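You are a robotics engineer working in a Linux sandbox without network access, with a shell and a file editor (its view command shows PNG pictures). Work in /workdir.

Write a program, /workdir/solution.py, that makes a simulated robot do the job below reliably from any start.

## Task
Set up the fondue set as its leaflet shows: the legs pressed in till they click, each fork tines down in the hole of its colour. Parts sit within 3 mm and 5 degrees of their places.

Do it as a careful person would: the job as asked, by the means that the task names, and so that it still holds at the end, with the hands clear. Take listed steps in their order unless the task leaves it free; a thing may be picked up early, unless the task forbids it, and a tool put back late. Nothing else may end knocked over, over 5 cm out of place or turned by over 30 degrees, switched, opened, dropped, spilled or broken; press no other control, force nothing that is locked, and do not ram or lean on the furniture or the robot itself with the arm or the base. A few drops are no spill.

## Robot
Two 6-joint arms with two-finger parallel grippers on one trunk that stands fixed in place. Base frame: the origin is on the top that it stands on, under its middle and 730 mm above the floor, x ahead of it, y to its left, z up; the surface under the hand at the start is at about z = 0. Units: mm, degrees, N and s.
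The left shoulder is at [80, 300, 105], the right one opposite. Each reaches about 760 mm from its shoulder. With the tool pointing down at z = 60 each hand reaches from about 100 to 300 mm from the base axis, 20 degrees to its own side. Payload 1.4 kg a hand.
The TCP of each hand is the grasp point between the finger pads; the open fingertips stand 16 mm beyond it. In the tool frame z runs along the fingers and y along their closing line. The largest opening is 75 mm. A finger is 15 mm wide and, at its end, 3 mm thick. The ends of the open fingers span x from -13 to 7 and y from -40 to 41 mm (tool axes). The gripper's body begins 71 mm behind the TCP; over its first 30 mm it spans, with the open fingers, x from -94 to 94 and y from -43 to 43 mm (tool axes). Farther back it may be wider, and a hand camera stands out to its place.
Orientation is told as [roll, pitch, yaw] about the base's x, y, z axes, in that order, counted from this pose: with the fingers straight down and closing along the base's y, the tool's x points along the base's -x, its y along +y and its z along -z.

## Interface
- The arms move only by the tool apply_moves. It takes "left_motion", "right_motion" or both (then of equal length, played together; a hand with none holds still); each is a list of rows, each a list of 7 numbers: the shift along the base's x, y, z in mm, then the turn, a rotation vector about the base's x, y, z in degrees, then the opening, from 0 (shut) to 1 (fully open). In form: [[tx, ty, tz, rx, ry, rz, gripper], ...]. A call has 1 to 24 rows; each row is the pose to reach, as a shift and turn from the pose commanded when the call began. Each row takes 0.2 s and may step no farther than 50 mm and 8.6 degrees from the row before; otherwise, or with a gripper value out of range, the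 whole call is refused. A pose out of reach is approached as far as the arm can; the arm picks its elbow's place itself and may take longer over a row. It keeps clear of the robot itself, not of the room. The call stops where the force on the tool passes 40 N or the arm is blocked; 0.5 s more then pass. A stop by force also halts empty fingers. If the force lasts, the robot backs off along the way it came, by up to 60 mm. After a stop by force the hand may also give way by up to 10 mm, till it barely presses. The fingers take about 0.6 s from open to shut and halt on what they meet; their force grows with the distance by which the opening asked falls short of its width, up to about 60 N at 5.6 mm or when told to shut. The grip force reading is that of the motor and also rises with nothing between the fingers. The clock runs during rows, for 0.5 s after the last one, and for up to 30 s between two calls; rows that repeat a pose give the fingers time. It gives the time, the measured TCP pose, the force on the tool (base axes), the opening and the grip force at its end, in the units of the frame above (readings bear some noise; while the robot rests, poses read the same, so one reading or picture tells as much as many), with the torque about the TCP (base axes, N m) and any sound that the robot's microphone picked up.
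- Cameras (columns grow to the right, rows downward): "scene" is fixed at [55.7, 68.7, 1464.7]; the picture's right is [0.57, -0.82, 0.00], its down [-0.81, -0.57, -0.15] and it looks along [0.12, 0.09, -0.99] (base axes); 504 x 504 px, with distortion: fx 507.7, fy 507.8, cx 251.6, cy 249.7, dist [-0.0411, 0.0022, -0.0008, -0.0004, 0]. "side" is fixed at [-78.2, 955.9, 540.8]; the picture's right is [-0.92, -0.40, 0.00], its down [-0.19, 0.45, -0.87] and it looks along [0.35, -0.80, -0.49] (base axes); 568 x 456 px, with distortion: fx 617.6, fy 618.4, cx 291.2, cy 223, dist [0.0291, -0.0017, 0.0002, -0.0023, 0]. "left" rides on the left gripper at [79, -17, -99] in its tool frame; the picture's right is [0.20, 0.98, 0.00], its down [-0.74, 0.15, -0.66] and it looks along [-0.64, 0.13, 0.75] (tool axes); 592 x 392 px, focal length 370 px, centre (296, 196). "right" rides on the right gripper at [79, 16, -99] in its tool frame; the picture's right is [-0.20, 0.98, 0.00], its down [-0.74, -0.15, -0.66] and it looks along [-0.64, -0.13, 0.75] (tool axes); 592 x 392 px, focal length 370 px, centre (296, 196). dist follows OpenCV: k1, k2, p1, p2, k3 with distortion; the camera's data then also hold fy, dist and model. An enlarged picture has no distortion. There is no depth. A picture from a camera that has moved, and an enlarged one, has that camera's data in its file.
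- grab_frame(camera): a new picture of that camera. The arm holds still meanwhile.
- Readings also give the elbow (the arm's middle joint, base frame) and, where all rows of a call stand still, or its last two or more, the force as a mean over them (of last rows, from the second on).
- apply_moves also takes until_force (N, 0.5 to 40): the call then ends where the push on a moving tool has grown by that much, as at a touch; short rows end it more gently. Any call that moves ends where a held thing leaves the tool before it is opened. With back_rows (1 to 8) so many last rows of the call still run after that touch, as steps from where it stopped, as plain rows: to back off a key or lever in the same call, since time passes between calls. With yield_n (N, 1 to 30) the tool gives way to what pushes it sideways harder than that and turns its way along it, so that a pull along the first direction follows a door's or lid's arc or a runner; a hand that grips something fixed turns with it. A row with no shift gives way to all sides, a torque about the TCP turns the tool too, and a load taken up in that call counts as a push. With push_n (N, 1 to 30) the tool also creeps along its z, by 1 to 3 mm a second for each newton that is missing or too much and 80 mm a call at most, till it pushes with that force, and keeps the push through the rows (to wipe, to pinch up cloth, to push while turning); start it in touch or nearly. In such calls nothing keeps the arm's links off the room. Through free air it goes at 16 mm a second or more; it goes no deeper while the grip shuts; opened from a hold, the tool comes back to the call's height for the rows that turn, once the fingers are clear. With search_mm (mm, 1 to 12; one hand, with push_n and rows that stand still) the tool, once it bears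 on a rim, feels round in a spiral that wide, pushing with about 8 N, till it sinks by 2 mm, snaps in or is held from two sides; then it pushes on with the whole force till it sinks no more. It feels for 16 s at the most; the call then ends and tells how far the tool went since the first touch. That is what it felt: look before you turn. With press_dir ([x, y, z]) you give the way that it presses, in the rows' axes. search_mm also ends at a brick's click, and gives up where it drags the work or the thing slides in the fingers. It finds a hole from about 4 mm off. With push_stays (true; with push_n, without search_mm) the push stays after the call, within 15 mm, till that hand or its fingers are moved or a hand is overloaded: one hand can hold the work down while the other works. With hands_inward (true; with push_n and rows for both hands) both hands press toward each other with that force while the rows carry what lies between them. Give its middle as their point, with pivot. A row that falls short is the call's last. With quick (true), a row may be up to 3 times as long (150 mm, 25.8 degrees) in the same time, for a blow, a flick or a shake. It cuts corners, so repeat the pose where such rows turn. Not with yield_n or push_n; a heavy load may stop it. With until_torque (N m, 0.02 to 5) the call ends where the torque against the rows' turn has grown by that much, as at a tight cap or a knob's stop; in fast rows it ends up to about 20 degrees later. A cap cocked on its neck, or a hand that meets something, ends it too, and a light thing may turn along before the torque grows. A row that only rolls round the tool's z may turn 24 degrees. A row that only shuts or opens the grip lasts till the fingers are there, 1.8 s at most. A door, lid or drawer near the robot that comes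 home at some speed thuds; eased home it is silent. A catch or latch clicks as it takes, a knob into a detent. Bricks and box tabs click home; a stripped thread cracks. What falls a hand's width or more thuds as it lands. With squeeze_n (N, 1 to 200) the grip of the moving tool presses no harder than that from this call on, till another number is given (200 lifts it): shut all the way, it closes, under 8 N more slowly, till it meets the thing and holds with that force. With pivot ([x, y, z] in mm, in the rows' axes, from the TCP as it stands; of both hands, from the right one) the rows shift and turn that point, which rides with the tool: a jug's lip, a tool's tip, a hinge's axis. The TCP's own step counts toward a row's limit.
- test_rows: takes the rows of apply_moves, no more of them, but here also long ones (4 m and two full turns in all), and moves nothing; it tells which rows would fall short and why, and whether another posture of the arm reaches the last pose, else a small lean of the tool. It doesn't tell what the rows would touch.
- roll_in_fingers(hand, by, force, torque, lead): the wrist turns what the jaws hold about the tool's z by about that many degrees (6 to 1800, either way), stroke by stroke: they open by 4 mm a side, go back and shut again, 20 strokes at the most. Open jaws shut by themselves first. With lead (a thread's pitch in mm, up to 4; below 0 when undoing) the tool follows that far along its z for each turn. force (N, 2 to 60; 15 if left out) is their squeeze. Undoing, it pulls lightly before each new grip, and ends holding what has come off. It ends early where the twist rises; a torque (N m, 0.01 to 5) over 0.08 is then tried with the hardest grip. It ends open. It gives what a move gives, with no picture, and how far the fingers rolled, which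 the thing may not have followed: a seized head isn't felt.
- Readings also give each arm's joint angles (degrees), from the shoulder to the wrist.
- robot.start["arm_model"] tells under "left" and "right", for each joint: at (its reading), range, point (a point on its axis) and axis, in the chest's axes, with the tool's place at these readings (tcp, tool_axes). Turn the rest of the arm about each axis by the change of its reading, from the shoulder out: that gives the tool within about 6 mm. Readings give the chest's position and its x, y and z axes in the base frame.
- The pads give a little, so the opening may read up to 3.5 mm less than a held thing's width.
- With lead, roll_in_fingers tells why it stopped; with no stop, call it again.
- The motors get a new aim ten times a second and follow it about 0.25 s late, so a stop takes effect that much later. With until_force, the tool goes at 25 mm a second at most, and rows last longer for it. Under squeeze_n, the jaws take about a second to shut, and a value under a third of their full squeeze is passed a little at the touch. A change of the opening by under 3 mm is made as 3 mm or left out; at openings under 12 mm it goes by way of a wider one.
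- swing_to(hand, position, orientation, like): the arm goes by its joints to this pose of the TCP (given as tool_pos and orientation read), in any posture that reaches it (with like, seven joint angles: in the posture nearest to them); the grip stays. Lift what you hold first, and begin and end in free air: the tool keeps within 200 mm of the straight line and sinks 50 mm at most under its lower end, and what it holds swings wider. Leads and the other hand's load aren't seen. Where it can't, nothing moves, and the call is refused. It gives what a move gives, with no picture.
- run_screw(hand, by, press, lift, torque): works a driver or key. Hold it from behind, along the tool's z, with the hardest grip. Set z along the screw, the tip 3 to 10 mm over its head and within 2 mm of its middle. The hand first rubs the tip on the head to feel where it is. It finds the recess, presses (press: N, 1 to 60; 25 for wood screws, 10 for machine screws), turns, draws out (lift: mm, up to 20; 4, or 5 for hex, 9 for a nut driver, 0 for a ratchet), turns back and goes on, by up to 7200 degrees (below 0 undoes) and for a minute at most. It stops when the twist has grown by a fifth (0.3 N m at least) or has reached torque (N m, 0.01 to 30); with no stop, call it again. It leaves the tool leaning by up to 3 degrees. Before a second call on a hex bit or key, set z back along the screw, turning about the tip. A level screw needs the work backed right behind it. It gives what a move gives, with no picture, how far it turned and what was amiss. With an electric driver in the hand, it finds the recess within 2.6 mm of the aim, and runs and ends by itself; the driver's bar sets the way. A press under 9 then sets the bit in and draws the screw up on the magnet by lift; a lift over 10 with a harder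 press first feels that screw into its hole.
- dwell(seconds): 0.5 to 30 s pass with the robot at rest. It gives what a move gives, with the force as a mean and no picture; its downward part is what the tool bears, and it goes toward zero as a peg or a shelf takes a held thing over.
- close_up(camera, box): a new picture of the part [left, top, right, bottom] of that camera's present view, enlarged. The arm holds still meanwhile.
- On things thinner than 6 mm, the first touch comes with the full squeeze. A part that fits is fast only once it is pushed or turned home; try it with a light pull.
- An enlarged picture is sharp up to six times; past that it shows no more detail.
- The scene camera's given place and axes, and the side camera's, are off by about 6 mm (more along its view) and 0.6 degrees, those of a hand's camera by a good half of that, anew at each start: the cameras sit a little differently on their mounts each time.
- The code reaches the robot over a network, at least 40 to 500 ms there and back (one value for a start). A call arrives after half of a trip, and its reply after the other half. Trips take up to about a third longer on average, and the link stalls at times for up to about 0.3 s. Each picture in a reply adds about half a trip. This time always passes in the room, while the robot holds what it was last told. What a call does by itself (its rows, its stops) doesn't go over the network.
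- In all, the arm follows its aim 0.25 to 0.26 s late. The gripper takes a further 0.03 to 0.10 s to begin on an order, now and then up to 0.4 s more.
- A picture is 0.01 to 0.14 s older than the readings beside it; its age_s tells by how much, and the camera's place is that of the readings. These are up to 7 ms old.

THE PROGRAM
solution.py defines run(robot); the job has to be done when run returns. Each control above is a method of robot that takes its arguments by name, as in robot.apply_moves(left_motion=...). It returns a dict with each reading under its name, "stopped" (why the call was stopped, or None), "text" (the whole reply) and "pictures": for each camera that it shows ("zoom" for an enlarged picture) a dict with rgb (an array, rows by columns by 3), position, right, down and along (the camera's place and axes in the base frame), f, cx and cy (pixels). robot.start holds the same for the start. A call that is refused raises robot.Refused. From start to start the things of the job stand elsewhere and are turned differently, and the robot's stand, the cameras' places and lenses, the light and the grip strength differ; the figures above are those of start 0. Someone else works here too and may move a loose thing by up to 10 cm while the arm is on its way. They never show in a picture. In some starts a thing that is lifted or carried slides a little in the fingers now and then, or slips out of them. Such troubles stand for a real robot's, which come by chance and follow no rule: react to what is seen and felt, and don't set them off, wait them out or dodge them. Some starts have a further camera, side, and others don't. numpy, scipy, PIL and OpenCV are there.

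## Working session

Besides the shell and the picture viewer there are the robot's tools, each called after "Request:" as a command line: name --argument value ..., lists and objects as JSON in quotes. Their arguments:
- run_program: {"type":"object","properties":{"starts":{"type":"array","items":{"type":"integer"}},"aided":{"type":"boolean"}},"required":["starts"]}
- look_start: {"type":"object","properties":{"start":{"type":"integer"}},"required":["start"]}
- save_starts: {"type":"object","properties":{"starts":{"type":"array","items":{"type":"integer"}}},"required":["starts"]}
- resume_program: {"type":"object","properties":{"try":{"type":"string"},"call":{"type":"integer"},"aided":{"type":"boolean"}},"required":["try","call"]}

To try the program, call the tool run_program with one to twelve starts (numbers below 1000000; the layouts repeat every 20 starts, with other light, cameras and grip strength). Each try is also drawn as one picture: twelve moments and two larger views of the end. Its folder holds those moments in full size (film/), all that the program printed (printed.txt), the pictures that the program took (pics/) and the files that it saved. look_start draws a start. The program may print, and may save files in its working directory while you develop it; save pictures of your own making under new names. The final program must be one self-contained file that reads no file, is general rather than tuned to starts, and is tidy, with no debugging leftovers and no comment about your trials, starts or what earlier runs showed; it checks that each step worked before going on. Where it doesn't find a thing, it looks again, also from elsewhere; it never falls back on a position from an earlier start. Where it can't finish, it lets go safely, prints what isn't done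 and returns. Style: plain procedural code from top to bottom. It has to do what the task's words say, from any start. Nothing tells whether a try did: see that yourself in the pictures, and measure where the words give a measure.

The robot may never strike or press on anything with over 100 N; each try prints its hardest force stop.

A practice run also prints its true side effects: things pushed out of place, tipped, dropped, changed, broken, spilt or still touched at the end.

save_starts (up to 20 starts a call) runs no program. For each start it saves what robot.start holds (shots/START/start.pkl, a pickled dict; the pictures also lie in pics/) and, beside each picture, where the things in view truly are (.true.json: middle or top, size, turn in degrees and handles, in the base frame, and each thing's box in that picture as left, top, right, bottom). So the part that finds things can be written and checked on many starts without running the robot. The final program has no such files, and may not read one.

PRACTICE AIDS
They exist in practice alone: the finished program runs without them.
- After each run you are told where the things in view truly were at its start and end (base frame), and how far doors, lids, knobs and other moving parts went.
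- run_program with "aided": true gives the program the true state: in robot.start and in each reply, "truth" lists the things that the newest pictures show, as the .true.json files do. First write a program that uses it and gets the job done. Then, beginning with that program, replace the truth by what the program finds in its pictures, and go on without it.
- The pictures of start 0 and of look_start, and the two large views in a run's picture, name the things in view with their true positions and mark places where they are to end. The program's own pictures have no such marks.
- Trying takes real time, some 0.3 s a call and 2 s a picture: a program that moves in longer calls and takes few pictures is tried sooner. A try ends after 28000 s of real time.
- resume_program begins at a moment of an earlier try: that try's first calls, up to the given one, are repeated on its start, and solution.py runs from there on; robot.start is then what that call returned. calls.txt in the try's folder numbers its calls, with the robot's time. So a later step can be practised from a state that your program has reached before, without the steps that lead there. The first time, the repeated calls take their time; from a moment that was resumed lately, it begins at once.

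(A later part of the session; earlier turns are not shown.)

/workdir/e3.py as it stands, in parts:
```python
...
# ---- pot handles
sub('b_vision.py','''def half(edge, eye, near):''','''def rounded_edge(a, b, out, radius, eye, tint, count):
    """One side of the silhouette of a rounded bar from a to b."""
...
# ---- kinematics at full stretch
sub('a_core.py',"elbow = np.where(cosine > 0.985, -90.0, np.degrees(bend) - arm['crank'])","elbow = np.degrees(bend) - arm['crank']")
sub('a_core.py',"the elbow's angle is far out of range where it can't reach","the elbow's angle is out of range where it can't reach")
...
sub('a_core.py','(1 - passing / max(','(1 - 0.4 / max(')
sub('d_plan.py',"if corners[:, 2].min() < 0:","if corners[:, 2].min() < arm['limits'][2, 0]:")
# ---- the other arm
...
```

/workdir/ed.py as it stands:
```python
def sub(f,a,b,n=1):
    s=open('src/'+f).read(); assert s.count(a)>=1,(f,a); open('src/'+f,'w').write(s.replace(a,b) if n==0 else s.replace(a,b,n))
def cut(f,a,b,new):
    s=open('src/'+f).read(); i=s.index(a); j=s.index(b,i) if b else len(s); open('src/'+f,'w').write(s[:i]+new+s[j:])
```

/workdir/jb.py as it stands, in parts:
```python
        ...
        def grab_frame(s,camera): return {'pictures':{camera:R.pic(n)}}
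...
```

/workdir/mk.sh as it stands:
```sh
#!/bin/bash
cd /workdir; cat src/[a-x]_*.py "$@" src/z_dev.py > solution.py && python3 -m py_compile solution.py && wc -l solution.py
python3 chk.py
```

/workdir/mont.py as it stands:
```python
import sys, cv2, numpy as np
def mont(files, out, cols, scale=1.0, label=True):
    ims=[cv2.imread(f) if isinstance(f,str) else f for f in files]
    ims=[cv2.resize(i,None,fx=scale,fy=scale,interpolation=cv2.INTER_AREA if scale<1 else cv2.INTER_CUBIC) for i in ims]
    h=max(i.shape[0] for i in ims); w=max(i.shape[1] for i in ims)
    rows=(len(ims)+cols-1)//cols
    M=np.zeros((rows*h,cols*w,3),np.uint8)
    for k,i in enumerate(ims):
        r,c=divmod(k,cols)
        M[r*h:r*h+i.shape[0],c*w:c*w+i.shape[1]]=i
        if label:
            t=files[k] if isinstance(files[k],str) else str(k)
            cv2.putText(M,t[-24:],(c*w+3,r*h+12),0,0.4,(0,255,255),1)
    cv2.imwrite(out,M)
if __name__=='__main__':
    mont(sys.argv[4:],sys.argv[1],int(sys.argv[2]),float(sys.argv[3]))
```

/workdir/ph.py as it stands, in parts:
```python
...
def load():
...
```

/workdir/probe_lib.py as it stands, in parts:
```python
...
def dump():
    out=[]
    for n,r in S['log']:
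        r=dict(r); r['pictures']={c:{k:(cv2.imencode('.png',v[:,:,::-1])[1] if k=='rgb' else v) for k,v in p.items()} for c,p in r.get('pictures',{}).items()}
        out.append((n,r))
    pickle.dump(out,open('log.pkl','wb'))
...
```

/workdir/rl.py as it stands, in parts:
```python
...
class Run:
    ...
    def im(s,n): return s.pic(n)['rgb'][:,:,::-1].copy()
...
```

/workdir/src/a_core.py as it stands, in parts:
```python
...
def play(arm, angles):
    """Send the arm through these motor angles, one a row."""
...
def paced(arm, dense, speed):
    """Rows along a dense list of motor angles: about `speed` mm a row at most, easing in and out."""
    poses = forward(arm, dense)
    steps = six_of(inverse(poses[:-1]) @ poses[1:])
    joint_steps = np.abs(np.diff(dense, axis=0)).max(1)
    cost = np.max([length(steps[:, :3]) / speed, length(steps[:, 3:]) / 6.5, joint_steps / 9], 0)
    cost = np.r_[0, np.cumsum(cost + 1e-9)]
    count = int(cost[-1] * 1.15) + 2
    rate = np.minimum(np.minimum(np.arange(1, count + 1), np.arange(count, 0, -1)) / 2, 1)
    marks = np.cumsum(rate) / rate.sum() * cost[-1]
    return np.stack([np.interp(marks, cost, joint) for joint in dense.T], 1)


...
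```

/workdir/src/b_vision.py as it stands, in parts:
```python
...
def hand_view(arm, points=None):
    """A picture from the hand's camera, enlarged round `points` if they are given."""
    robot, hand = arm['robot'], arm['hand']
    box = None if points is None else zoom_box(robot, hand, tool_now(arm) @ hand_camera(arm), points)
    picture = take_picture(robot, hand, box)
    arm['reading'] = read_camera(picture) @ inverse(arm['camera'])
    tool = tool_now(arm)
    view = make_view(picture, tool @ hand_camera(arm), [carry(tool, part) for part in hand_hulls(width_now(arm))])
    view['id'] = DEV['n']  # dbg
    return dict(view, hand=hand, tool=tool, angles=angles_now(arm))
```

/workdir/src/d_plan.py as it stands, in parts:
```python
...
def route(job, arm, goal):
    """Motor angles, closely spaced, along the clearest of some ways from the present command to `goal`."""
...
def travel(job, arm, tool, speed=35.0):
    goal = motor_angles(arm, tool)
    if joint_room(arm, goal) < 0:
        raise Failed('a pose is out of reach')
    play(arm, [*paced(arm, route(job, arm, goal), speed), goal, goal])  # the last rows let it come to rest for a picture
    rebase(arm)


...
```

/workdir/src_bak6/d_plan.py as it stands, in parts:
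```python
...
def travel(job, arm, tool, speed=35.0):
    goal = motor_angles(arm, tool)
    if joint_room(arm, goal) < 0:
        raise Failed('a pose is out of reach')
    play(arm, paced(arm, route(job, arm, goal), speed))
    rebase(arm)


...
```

```bash
cd /workdir && cat nt.sh; grep -n "ring" runs/026_start114/notes.txt | head -40 | cut -c1-170
```

```text
#!/bin/bash
# nt.sh run_start from to [grep -v pattern]
f=$(ls -d runs/$(printf %03d ${1%_*})_start${1#*_})/notes.txt
awk -v a=$2 -v b=$3 '{n=$1; gsub(/[][]/,"",n); if(n+0>=a && n+0<=b && $1 ~ /^\[/) print}' $f | grep -Ev "${4:-route}" | sed 's/  */ /g; s/\[ /[/g; s/ \]/]/g' | cut -c1-${W:-190}
11:[13] leads ring 0.58 0.79[484. -57.  22.]0 0.47[472. -55.  22.]0 0.45[381. 438.  22.]0
83:[55] bring 16 [ 0.15 -0.63 15.    0.07  0.02  0.05]
87:[57] bring 11 [-0.5   0.73 11.47 -0.15 -0.02 -0.02]
89:[58] bring 11 [-0.36 -0.08 11.27 -0.15 -0.02 -0.12]
91:[60] bring 1 [ 0.92 -0.83  2.29 -0.16 -0.12 -0.12]
93:[61] bring -2 [ 0.37 -0.48 -1.01 -0.06 -0.12 -0.12]
129:[83] bring 28 [-0.05 -0.4  27.98  0.03  0.3  -0.11]
133:[85] bring 23 [-0.62  0.38 21.97  0.07  0.41  0.05]
135:[86] bring 23 [-0.13  0.01 22.42  0.09  0.19 -0.04]
137:[88] bring 13 [ 0.03 -0.76 14.01  0.03 -0.22 -0.13]
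139:[89] bring -2 [-0.49 -0.03 -1.11  0.06 -0.13 -0.03]
141:[90] bring -1 [ 0.65 -0.1  -0.27 -0.1  -0.28  0.06]
177:[112] bring 22 [-0.45  0.64 22.77  0.25  0.2  -0.12]
181:[114] bring 17 [-0.63  1.39 16.65  0.03  0.35  0.  ]
183:[115] bring 17 [-0.77  0.95 16.37  0.08  0.14 -0.06]
185:[116] bring 17 [ 0.51 -1.   17.96 -0.24 -0.11 -0.06]
187:[117] bring 17 [ 0.31 -0.68 17.04 -0.16 -0.05 -0.06]
189:[118] bring 17 [-0.11 -0.31 16.82 -0.08  0.01 -0.06]
191:[120] bring 7 [-0.78 -0.27  7.89 -0.02  0.09  0.24]
193:[121] bring -2 [-0.75  0.13 -0.63  0.06  0.16  0.44]
229:[143] bring 22 [-0.69 -0.32 21.28 -0.11  0.3   0.15]
232:[145] bring 17 [-1.19  0.41 16.08 -0.04  0.29  0.15]
234:[146] bring 17 [ 0.28  0.53 17.11  0.2  -0.15  0.15]
236:[148] bring 7 [-0.16  0.31  7.62  0.2  -0.15  0.15]
265:[169] bring 22 [-1.21 -0.19 21.12 -0.04  0.24  0.05]
268:[171] bring 17 [-0.28 -0.48 16.18  0.07 -0.03 -0.02]
270:[173] bring 7 [ 1.33  1.26  8.02  0.17 -0.2  -0.02]
298:[193] bring 22 [ 1.48  0.88 22.55  0.07  0.04 -0.19]
301:[195] bring 17 [-0.43  0.37 15.77 -0.12  0.15 -0.05]
303:[197] bring 7 [-0.22  0.06  6.71  0.26 -0.33 -0.07]
314:[207] part ring 2 0.56 0.61 [0.79 0.36 2.23 0.18 0.19 0.  ] [484.79 -57.03  12.23]
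315:[207] evidence ring [0.54 0.54] [117, 123]
316:[207] in place? ring [  51.53 -269.94  -97.77] [ 0.2   0.17 -0.  ]
317:[207] grasp ring [33, 17] 0.98 0.98
320:[209] part ring 1 0.66 0.91 [ 1.82 -2.37 -2.59  0.57  0.07  0.  ] [486.64 -59.32   9.65]
322:[211] part ring 1 0.15 0.20 [ 6.35 -5.93  4.33  0.31  1.42  0.  ] [492.69 -65.19  13.98]
323:[211] FAILED ring the ring is no longer where it was
330:[216] part ring 2 0.41 0.44 [-0.07  0.47  2.58 -0.9  -0.6  -0.  ] [486.7  -59.04  12.23]
331:[216] part ring 2 0.40 0.44 [ 0.03 -0.01  1.51 -1.71 -1.   -0.  ] [486.88 -59.68  11.16]
338:[230] leads ring 0.50 0.32[484. -57.  22.]0 0.19[472. -56.  22.]0 0.19[477. -48.  22.]0
```

```bash
cd /workdir && W=200 ./nt.sh 26_114 205 216 xxxx; cat rl.py | head -60; cat jb.py
```

```text
[205] route 143.93 ends [55.42 39.29] tried 1
[206] play left 23 367.30 at [498.62 20.21 88.85] lag [-0.61 0.69 -0.81] F [3.8, -1.7, 1.2] w 25.60 0.10 
[207] part ring 2 0.56 0.61 [0.79 0.36 2.23 0.18 0.19 0.] [484.79 -57.03 12.23]
[207] evidence ring [0.54 0.54] [117, 123]
[207] in place? ring [51.53 -269.94 -97.77] [0.2 0.17 -0.]
[207] grasp ring [33, 17] 0.98 0.98
[207] route 42.08 ends [37.28 45.04] tried 0
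[208] play left 23 373.90 at [500.02 -11.39 92.61] lag [-0.53 0.04 1.2] F [4.0, -1.8, 0.9] w 29.60 0.00 
[209] part ring 1 0.66 0.91 [1.82 -2.37 -2.59 0.57 0.07 0.] [486.64 -59.32 9.65]
[210] play left 6 376.10 at [503.42 -14.02 59.38] lag [0.99 -0.23 0.] F [-1.4, 0.9, -2.5] w 29.60 0.10 
[211] part ring 1 0.15 0.20 [6.35 -5.93 4.33 0.31 1.42 0.] [492.69 -65.19 13.98]
[211] FAILED ring the ring is no longer where it was
[212] play left 4 378.10 at [501.02 -12.27 76.55] lag [-2.31 1.54 -4.37] F [4.1, -2.2, -0.3] w 29.60 0.00 
[212] viewpoints left 247 -7.68 [1. 0.93]
[212] route 105.38 ends [38.27 35.86] tried 0
[213] play left 8 380.50 at [407.22 -61.92 90.75] lag [1.79 -1.99 4.45] F [-5.4, 7.9, -1.7] w 29.60 0.20 
[214] route 87.81 ends [40.49 68.] tried 0
[215] play left 21 385.40 at [475.69 -12.73 113.32] lag [1.16 0.8 -0.5] F [-8.0, 5.8, -3.2] w 29.60 0.10 
[216] part ring 2 0.41 0.44 [-0.07 0.47 2.58 -0.9 -0.6 -0.] [486.7 -59.04 12.23]
[216] part ring 2 0.40 0.44 [0.03 -0.01 1.51 -1.71 -1. -0.] [486.88 -59.68 11.16]
import pickle,cv2,glob,numpy as np,sys
from mont import mont
for _f in sorted(glob.glob('src/[a-x]_*.py')): exec(compile(open(_f).read(),_f,'exec'))
np.set_printoptions(precision=2,suppress=True,linewidth=200)
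DEV={'n':0}
def mark(*a):pass
def note(*a):pass
def rundir(r):
    if isinstance(r,str) and r.startswith('runs'): return r
    r=str(r).split('_');return sorted(glob.glob('runs/%03d_start%s'%(int(r[0]),r[1] if len(r)>1 else '*')))[0]
class Run:
    def __init__(s,r):
        s.d=rundir(r);s.log=pickle.load(open(s.d+'/log.pkl','rb'));s.marks=pickle.load(open(s.d+'/marks.pkl','rb'))
    def pic(s,n,cam=None):
        P=s.log[n][1]['pictures'];p=dict(P[cam] if cam else list(P.values())[0]);p['rgb']=cv2.imdecode(p['rgb'],1)[:,:,::-1].copy();return p
    def im(s,n): return s.pic(n)['rgb'][:,:,::-1].copy()
    def ids(s): return [(i,r['kw'].get('camera')) for i,(n,r) in enumerate(s.log) if i and r['pictures']]
def dots(im,uv,col=(0,255,255),s=1,r=1.0):
    for u in np.reshape(uv,(-1,2)):
        if np.all(np.abs(u)<5000): cv2.circle(im,(int(round(((u[0]+.5)*s-.5)*16)),int(round(((u[1]+.5)*s-.5)*16))),int(16*r),col,-1,cv2.LINE_AA,4)
# rebuild the job of a recorded run as it was at call n
from rl import *
import rl,re
from t11 import arms_at,tile_groups,Fake
def job_at(R,n,quick=True):
    notes=open(R.d+'/notes.txt').read().split('\n')
    six=np.array(re.findall(r'\[([^\]]*)\]',[l for l in notes if 'base at' in l][-1])[-1].split(),float);base=nudge(six)
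    f,arms=arms_at(R,n+1)
    for a in arms:
        m=[d for i,k,d in R.marks if k=='arm' and d['hand']==a['hand']][-1];a['fit']=m['fit'];a['command']=a['reading'];a['opening']=width_now(a)
    arms.sort(key=lambda a:length(a['foot']-base[:3,3]))
    job=dict(robot=f,arms=arms,base=base,board=base,things={},stands=[],last={},upset=set(),mistakes={},clicked=set(),shunned=[])
    first={}
    for i,k,d in R.marks:
        if k=='inspect':
            first.setdefault(d[0],d[2])
            if i<=n and d[3] is not None: job['things'][d[0]]=d[3]
    if len(first)<12:
        from t11 import survey_job
        j=survey_job(R);note_parts(j,j['views'],{n:[] for n in PARTS},0.5)
        for k,v in j['things'].items(): first.setdefault(k,v)
    for k,v in first.items(): job['things'].setdefault(k,v)
    job['stands']=[solid(0,32,28,at=p[:2,3]) for k,p in first.items() if 'leg' in k]
    done=[k for k in PARTS if any(int(m)<=n for m in re.findall('ok %s (\\d+)'%k,open(R.d+'/printed.txt').read()))]
    for k in done:
        if 'leg' in k: job['things'][k]=goal_of(job,k)
    return job
def view_at(R,job,n):
    hand=R.log[n][1]['kw']['camera'];arm=[a for a in job['arms'] if a['hand']==hand][0]
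    arm['reply']=[r for k,r in R.log[:n] if 'left_tool_pos' in r][-1]
    class F:
        start=job['robot'].start
        def grab_frame(s,camera): return {'pictures':{camera:R.pic(n)}}
    arm['robot']=F();DEV['n']=n
    return hand_view(arm)
```

```bash
cd /workdir && sed -n 205,214p runs/026_start114/calls.txt | cut -c1-150; python3 - <<'E'
from rl import *
R=Run('26_114')
for n in (208,210,212):
    k,r=R.log[n]; print(n,k,r['left_joint angles'], len(r['kw']['left_motion']))
print(np.round(R.log[210][1]['kw']['left_motion'],2).tolist())
rows=np.round(R.log[210][1]['kw']['left_motion'],3).tolist()
open('solution.py','w').write(f'''
import pickle
def run(robot):
    out=[]
    def pic():
        r=robot.grab_frame(camera='left'); out.append(r); print('pic',r.get('clock'),r['pictures']['left'].get('age_s'),r['pictures']['left']['position'])
    pic()
    r=robot.apply_moves(left_motion={rows}); out.append(r); print(r['clock'],r['left_tool_pos'],r['left_joint angles'],list(r['pictures']))
    pic(); pic()
    r=robot.dwell(seconds=1); print(r['clock'],r['left_tool_pos'],r['left_joint angles'])
    pic()
    r=robot.dwell(seconds=3); print(r['clock'],r['left_tool_pos'],r['left_joint angles'])
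    pic()
    pickle.dump(out,open('out.pkl','wb'))
''')
E
```

```text
205 362.0 s grab_frame
206 367.3 s apply_moves
207 367.4 s grab_frame
208 373.9 s apply_moves
209 374.0 s grab_frame
210 376.1 s apply_moves
211 376.2 s grab_frame
212 378.1 s apply_moves
213 380.5 s apply_moves
214 380.6 s grab_frame
208 apply_moves [35.3, 61.2, 0.0, 20.3, 76.9, 93.3, 5.7] 23
210 apply_moves [35.3, 56.5, 0.0, 37.3, 64.5, 93.2, 6.2] 6
212 apply_moves [35.3, 62.5, 0.0, 21.3, 75.8, 93.2, 6.2] 4
[[0.15, -0.23, -3.05, 0.02, 0.01, 0.03, 0.4], [0.5, -0.74, -9.76, 0.08, 0.02, 0.08, 0.4], [0.85, -1.26, -16.46, 0.13, 0.03, 0.14, 0.4], [1.21, -1.78, -23.16, 0.18, 0.04, 0.2, 0.4], [1.58, -2.3, -29.86, 0.24, 0.05, 0.26, 0.4], [1.76, -2.56, -33.21, 0.26, 0.06, 0.29, 0.4]]
```

Request:
resume_program --try "026_start114" --call 208

```text
start 114: the program ran to its end; ended at 381 s after 8 calls; force stops 0; side effects: none; picture: runs/027_start114/film.png
truly, at the start (base frame, mm): burner cup middle [270.0, 285.0, 24.0], turned -90.0 degrees; fuel tin middle [298.0, 201.0, 25.0], turned -153.0 degrees; burner lid middle [192.0, 117.0, 22.0], turned -98.0 degrees; pot ring middle [475.0, -55.0, 16.0], turned -90.0 degrees; fondue pot middle [378.0, 439.0, 41.0], turned -165.0 degrees; fondue fork middle [311.0, -69.0, 27.0], turned -90.0 degrees; fondue fork middle [311.0, 15.0, 27.0], turned -90.0 degrees; fondue fork middle [311.0, -111.0, 27.0], turned -90.0 degrees; fondue fork middle [311.0, -27.0, 27.0], turned -90.0 degrees; stand leg middle [235.0, 480.0, 60.0], turned -90.0 degrees; stand leg middle [235.0, 430.0, 60.0], turned -90.0 degrees; stand leg middle [235.0, 380.0, 60.0], turned -90.0 degrees; teal t-shirt middle [388.0, -261.0, 32.0], its own corners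 (two of the hem, then the upper outer ends) [[309.0, -265.0, 1.0], [381.0, -257.0, 1.0], [437.0, -359.0, 1.0], [333.0, -184.0, 1.0]], the middle of its top edge [472.0, -283.0, 5.0], 20% lying open; lid middle [665.0, -230.0, 167.0], turned -90.0 degrees; lid middle [665.0, -380.0, 167.0], turned -90.0 degrees; red napkin middle [365.0, 698.0, 17.0], its own corners [[344.0, 802.0, 1.0], [272.0, 685.0, 5.0], [356.0, 554.0, 26.0], [467.0, 754.0, 1.0]], 35% lying open
truly, at the end (base frame, mm): burner cup middle [430.0, 214.0, 42.0], turned -95.0 degrees; fuel tin middle [432.0, 215.0, 47.0], turned -144.0 degrees; burner lid middle [431.0, 215.0, 64.0], turned -49.0 degrees; pot ring middle [475.0, -55.0, 16.0], turned -90.0 degrees; fondue pot middle [378.0, 439.0, 41.0], turned -165.0 degrees; fondue fork middle [311.0, -69.0, 27.0], turned -90.0 degrees; fondue fork middle [311.0, 15.0, 27.0], turned -90.0 degrees; fondue fork middle [311.0, -111.0, 27.0], turned -90.0 degrees; fondue fork middle [311.0, -27.0, 27.0], turned -90.0 degrees; stand leg middle [401.0, 165.0, 76.0], turned -158.0 degrees; stand leg middle [401.0, 265.0, 76.0], turned -127.0 degrees; stand leg middle [488.0, 215.0, 76.0], turned -126.0 degrees; fondue base middle [434.0, 190.0, 45.0], turned -90.0 degrees; teal t-shirt middle [388.0, -261.0, 32.0], its own corners (two of the hem, then the upper outer ends) [[309.0, -265.0, 1.0], [381.0, -257.0, 1.0], [437.0, -359.0, 1.0], [333.0, -184.0, 1.0]], the middle of its top edge [472.0, -283.0, 5.0], 20% lying open; fondue set leaflet middle [645.0, 190.0, 133.0], turned -90.0 degrees; grey work board middle [370.0, 190.0, 16.0], turned -90.0 degrees
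pic None 0.109 [392.8  34.1 152.3]
375.8 [502.1, -7.9, 54.5] [35.3, 56.3, 0.0, 37.9, 63.6, 93.1, 6.2] []
pic None 0.12 [396.3  30.  117.4]
pic None 0.107 [396.   30.2 117.6]
377.6 [501.6, -7.9, 55.4] [35.4, 56.2, 0.0, 37.7, 63.8, 93.2, 6.2]
pic None 0.131 [396.3  29.6 118.2]
381.3 [501.7, -8.0, 55.6] [35.4, 56.2, 0.0, 37.7, 63.8, 93.2, 6.2]
pic None 0.123 [396.3  29.5 118.3]
```

```bash
cd /workdir && ls runs/027_start114 runs/027_start114/pics | tail -20; python3 - <<'E'
import pickle,cv2,numpy as np
out=pickle.load(open('runs/027_start114/out.pkl','rb'))
ims=[r['pictures']['left']['rgb'][:,:,::-1] for r in out if r['pictures']]
print(len(ims))
from rl import *
R=Run('26_114')
ims.append(R.im(211))
cv2.imwrite('v/a.png',np.vstack([np.hstack(ims[:3]),np.hstack(ims[3:6])]))
E
```

```text
runs/027_start114:
calls.txt
film
film.png
out.pkl
pics
printed.txt
solution.py

runs/027_start114/pics:
242_left.json
242_left.png
244_left.json
244_left.png
245_left.json
245_left.png
247_left.json
247_left.png
249_left.json
249_left.png
5
```

View /workdir/v/a.png

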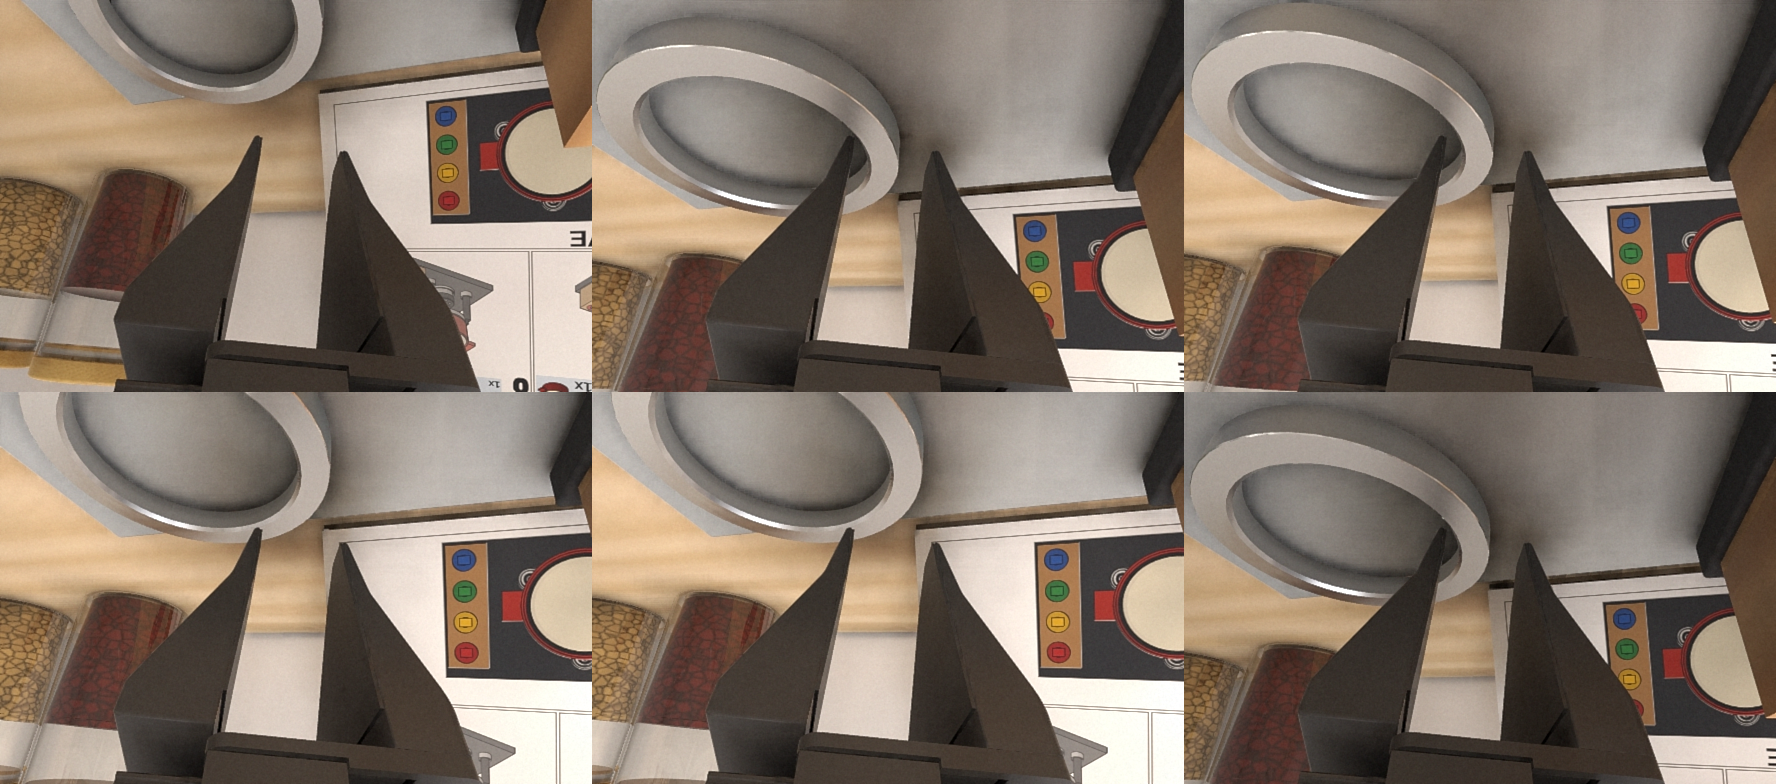

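```bash
cd /workdir && python3 - <<'E'
open('solution.py','w').write('''
import pickle,time
import numpy as np
def run(robot):
    out=[]
    def pic(tag):
        r=robot.grab_frame(camera='left'); out.append((tag,r))
    def go(d,n,hold=0):
        rate=np.minimum(np.minimum(np.arange(1,n+1),np.arange(n,0,-1))/2,1); s=np.r_[np.cumsum(rate)/rate.sum(),[1]*hold]
        r=robot.apply_moves(left_motion=[[0,0,d*k,0,0,0,0.4] for k in s]); print(d,n,hold,r['clock'],r['left_tool_pos'],r['left_joint angles'],r['left_contact_force'])
    go(-33,6)
    for k in range(5):
        pic('fast%d'%k); time.sleep(0.15)
    robot.dwell(seconds=2); pic('ref')
    go(33,8); pic('up0'); robot.dwell(seconds=2); pic('ref')
    go(-33,14); pic('slow0'); robot.dwell(seconds=0.5); pic('slow.5'); robot.dwell(seconds=2); pic('ref')
    go(33,8); robot.dwell(seconds=2)
    go(-33,6,2); pic('hold2'); robot.dwell(seconds=2); pic('ref')
    go(33,8); robot.dwell(seconds=2)
    go(-33,6); robot.dwell(seconds=0.5); pic('dwell.5'); robot.dwell(seconds=2); pic('ref')
    pickle.dump(out,open('out.pkl','wb'))
''')
E
```

```text
(no output)
```

Request:
resume_program --try "026_start114" --call 208

```text
start 114: the program ran to its end; ended at 412 s after 31 calls; force stops 0; side effects: none; picture: runs/028_start114/film.png
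truly, at the start (base frame, mm): burner cup middle [270.0, 285.0, 24.0], turned -90.0 degrees; fuel tin middle [298.0, 201.0, 25.0], turned -153.0 degrees; burner lid middle [192.0, 117.0, 22.0], turned -98.0 degrees; pot ring middle [475.0, -55.0, 16.0], turned -90.0 degrees; fondue pot middle [378.0, 439.0, 41.0], turned -165.0 degrees; fondue fork middle [311.0, -69.0, 27.0], turned -90.0 degrees; fondue fork middle [311.0, 15.0, 27.0], turned -90.0 degrees; fondue fork middle [311.0, -111.0, 27.0], turned -90.0 degrees; fondue fork middle [311.0, -27.0, 27.0], turned -90.0 degrees; stand leg middle [235.0, 480.0, 60.0], turned -90.0 degrees; stand leg middle [235.0, 430.0, 60.0], turned -90.0 degrees; stand leg middle [235.0, 380.0, 60.0], turned -90.0 degrees; teal t-shirt middle [388.0, -261.0, 32.0], its own corners (two of the hem, then the upper outer ends) [[309.0, -265.0, 1.0], [381.0, -257.0, 1.0], [437.0, -359.0, 1.0], [333.0, -184.0, 1.0]], the middle of its top edge [472.0, -283.0, 5.0], 20% lying open; lid middle [665.0, -230.0, 167.0], turned -90.0 degrees; lid middle [665.0, -380.0, 167.0], turned -90.0 degrees; red napkin middle [365.0, 698.0, 17.0], its own corners [[344.0, 802.0, 1.0], [272.0, 685.0, 5.0], [356.0, 554.0, 26.0], [467.0, 754.0, 1.0]], 35% lying open
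truly, at the end (base frame, mm): burner cup middle [430.0, 214.0, 42.0], turned -95.0 degrees; burner lid middle [431.0, 215.0, 64.0], turned -49.0 degrees; pot ring middle [475.0, -55.0, 16.0], turned -90.0 degrees; fondue pot middle [378.0, 439.0, 41.0], turned -165.0 degrees; fondue fork middle [311.0, -69.0, 27.0], turned -90.0 degrees; fondue fork middle [311.0, 15.0, 27.0], turned -90.0 degrees; fondue fork middle [311.0, -111.0, 27.0], turned -90.0 degrees; fondue fork middle [311.0, -27.0, 27.0], turned -90.0 degrees; stand leg middle [401.0, 165.0, 76.0], turned -158.0 degrees; stand leg middle [401.0, 265.0, 76.0], turned -127.0 degrees; stand leg middle [488.0, 215.0, 76.0], turned -126.0 degrees; fondue base middle [434.0, 190.0, 45.0], turned -90.0 degrees; teal t-shirt middle [388.0, -261.0, 32.0], its own corners (two of the hem, then the upper outer ends) [[309.0, -265.0, 1.0], [381.0, -257.0, 1.0], [437.0, -359.0, 1.0], [333.0, -184.0, 1.0]], the middle of its top edge [472.0, -283.0, 5.0], 20% lying open; grey work board middle [370.0, 190.0, 16.0], turned -90.0 degrees; fondue set leaflet middle [645.0, 190.0, 133.0], turned -90.0 degrees; glass storage jar middle [665.0, -230.0, 82.0], turned -90.0 degrees
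-33 6 0 375.7 [497.8, -3.3, 61.4] [35.3, 54.0, 0.0, 40.5, 63.3, 93.2, 5.8] [-9.7, 7.6, 3.8]
33 8 0 381.9 [494.5, -1.9, 82.3] [35.3, 62.0, 0.0, 19.8, 78.0, 93.2, 5.8] [4.9, -3.5, -0.4]
-33 14 0 388.1 [497.8, -5.1, 55.7] [35.4, 54.8, 0.0, 40.2, 63.2, 93.3, 5.9] [2.4, -3.4, 0.2]
33 8 0 394.2 [496.6, -3.5, 87.6] [35.3, 62.8, 0.0, 17.2, 78.8, 93.3, 5.8] [2.6, -1.9, -1.0]
-33 6 2 399.0 [495.1, -2.5, 58.4] [35.3, 53.9, 0.0, 41.2, 63.5, 93.3, 5.9] [-10.5, 6.4, 1.8]
33 8 0 403.9 [496.0, -3.1, 87.1] [35.3, 60.2, 0.0, 22.6, 75.9, 93.3, 5.9] [5.3, -4.7, 0.1]
-33 6 0 408.3 [495.9, -3.3, 57.3] [35.4, 54.2, 0.0, 41.1, 63.2, 93.3, 5.9] [-9.0, 6.3, -2.4]
```

```bash
cd /workdir && python3 - <<'E'
import pickle,cv2,numpy as np
out=pickle.load(open('runs/028_start114/out.pkl','rb'))
G=[(t,cv2.cvtColor(r['pictures']['left']['rgb'],cv2.COLOR_RGB2GRAY),np.array(r['pictures']['left']['position']),r['pictures']['left']['age_s']) for t,r in out]
for i,(t,g,p,a) in enumerate(G):
    if t=='ref': continue
    j=next(k for k in range(i,len(G)) if G[k][0]=='ref')
    ref=G[j][1]; y0=(80,240) if 'up' in t else (160,260)
    T=ref[y0[0]:y0[1],420:520]
    m=cv2.matchTemplate(g,T,cv2.TM_CCOEFF_NORMED); _,v,_,l=cv2.minMaxLoc(m)
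    print(t,'shift px',l[0]-420,l[1]-y0[0],'%.2f'%v,'reading diff',(p-G[j][2]).round(1),a)
E
```

```text
fast0 shift px -115 86 0.71 reading diff [-0.7  0.8  2.4] 0.133
fast1 shift px -116 85 0.70 reading diff [-1.2  1.2 -0.6] 0.103
fast2 shift px -11 31 0.75 reading diff [-0.8  0.9 -0.8] 0.107
fast3 shift px -4 11 0.96 reading diff [-0.7  0.7 -0.4] 0.11
fast4 shift px 0 0 0.99 reading diff [-0.1  0.1  0. ] 0.104
up0 shift px 17 -53 0.78 reading diff [-1.2  1.1 -0.8] 0.103
slow0 shift px 0 0 0.99 reading diff [0.1 0.  0. ] 0.111
slow.5 shift px 0 0 1.00 reading diff [0.1 0.  0. ] 0.125
hold2 shift px -115 85 0.72 reading diff [-1.3  0.9  1. ] 0.117
dwell.5 shift px 0 0 0.99 reading diff [-0.2  0.2  0.1] 0.123
```

```bash
cd /workdir && cp -r src src_bak8 && python3 - <<'E'
from ed import *
sub('a_core.py',"joint_steps / 9], 0)","joint_steps / min(speed / 4, 9)], 0)")
sub('b_vision.py',"""    robot, hand = arm['robot'], arm['hand']
    box =""","""    robot, hand = arm['robot'], arm['hand']
    robot.dwell(seconds=0.5)  # the hand comes to rest later than the readings do
    box =""")
sub('d_plan.py',"""    play(arm, [*paced(arm, route(job, arm, goal), speed), goal, goal])  # the last rows let it come to rest for a picture
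""","""    play(arm, paced(arm, route(job, arm, goal), speed))
""") if 0 else None
E
./mk.sh; grep -n "view_at" *.py | head -3
```

```text
1773 solution.py
unused: []
jb.py:28:def view_at(R,job,n):
t30.py:4:    v=view_at(R,job,n);print(n,v['angles'].round())
t33.py:4:    v=view_at(R,job,n);best=[]
```

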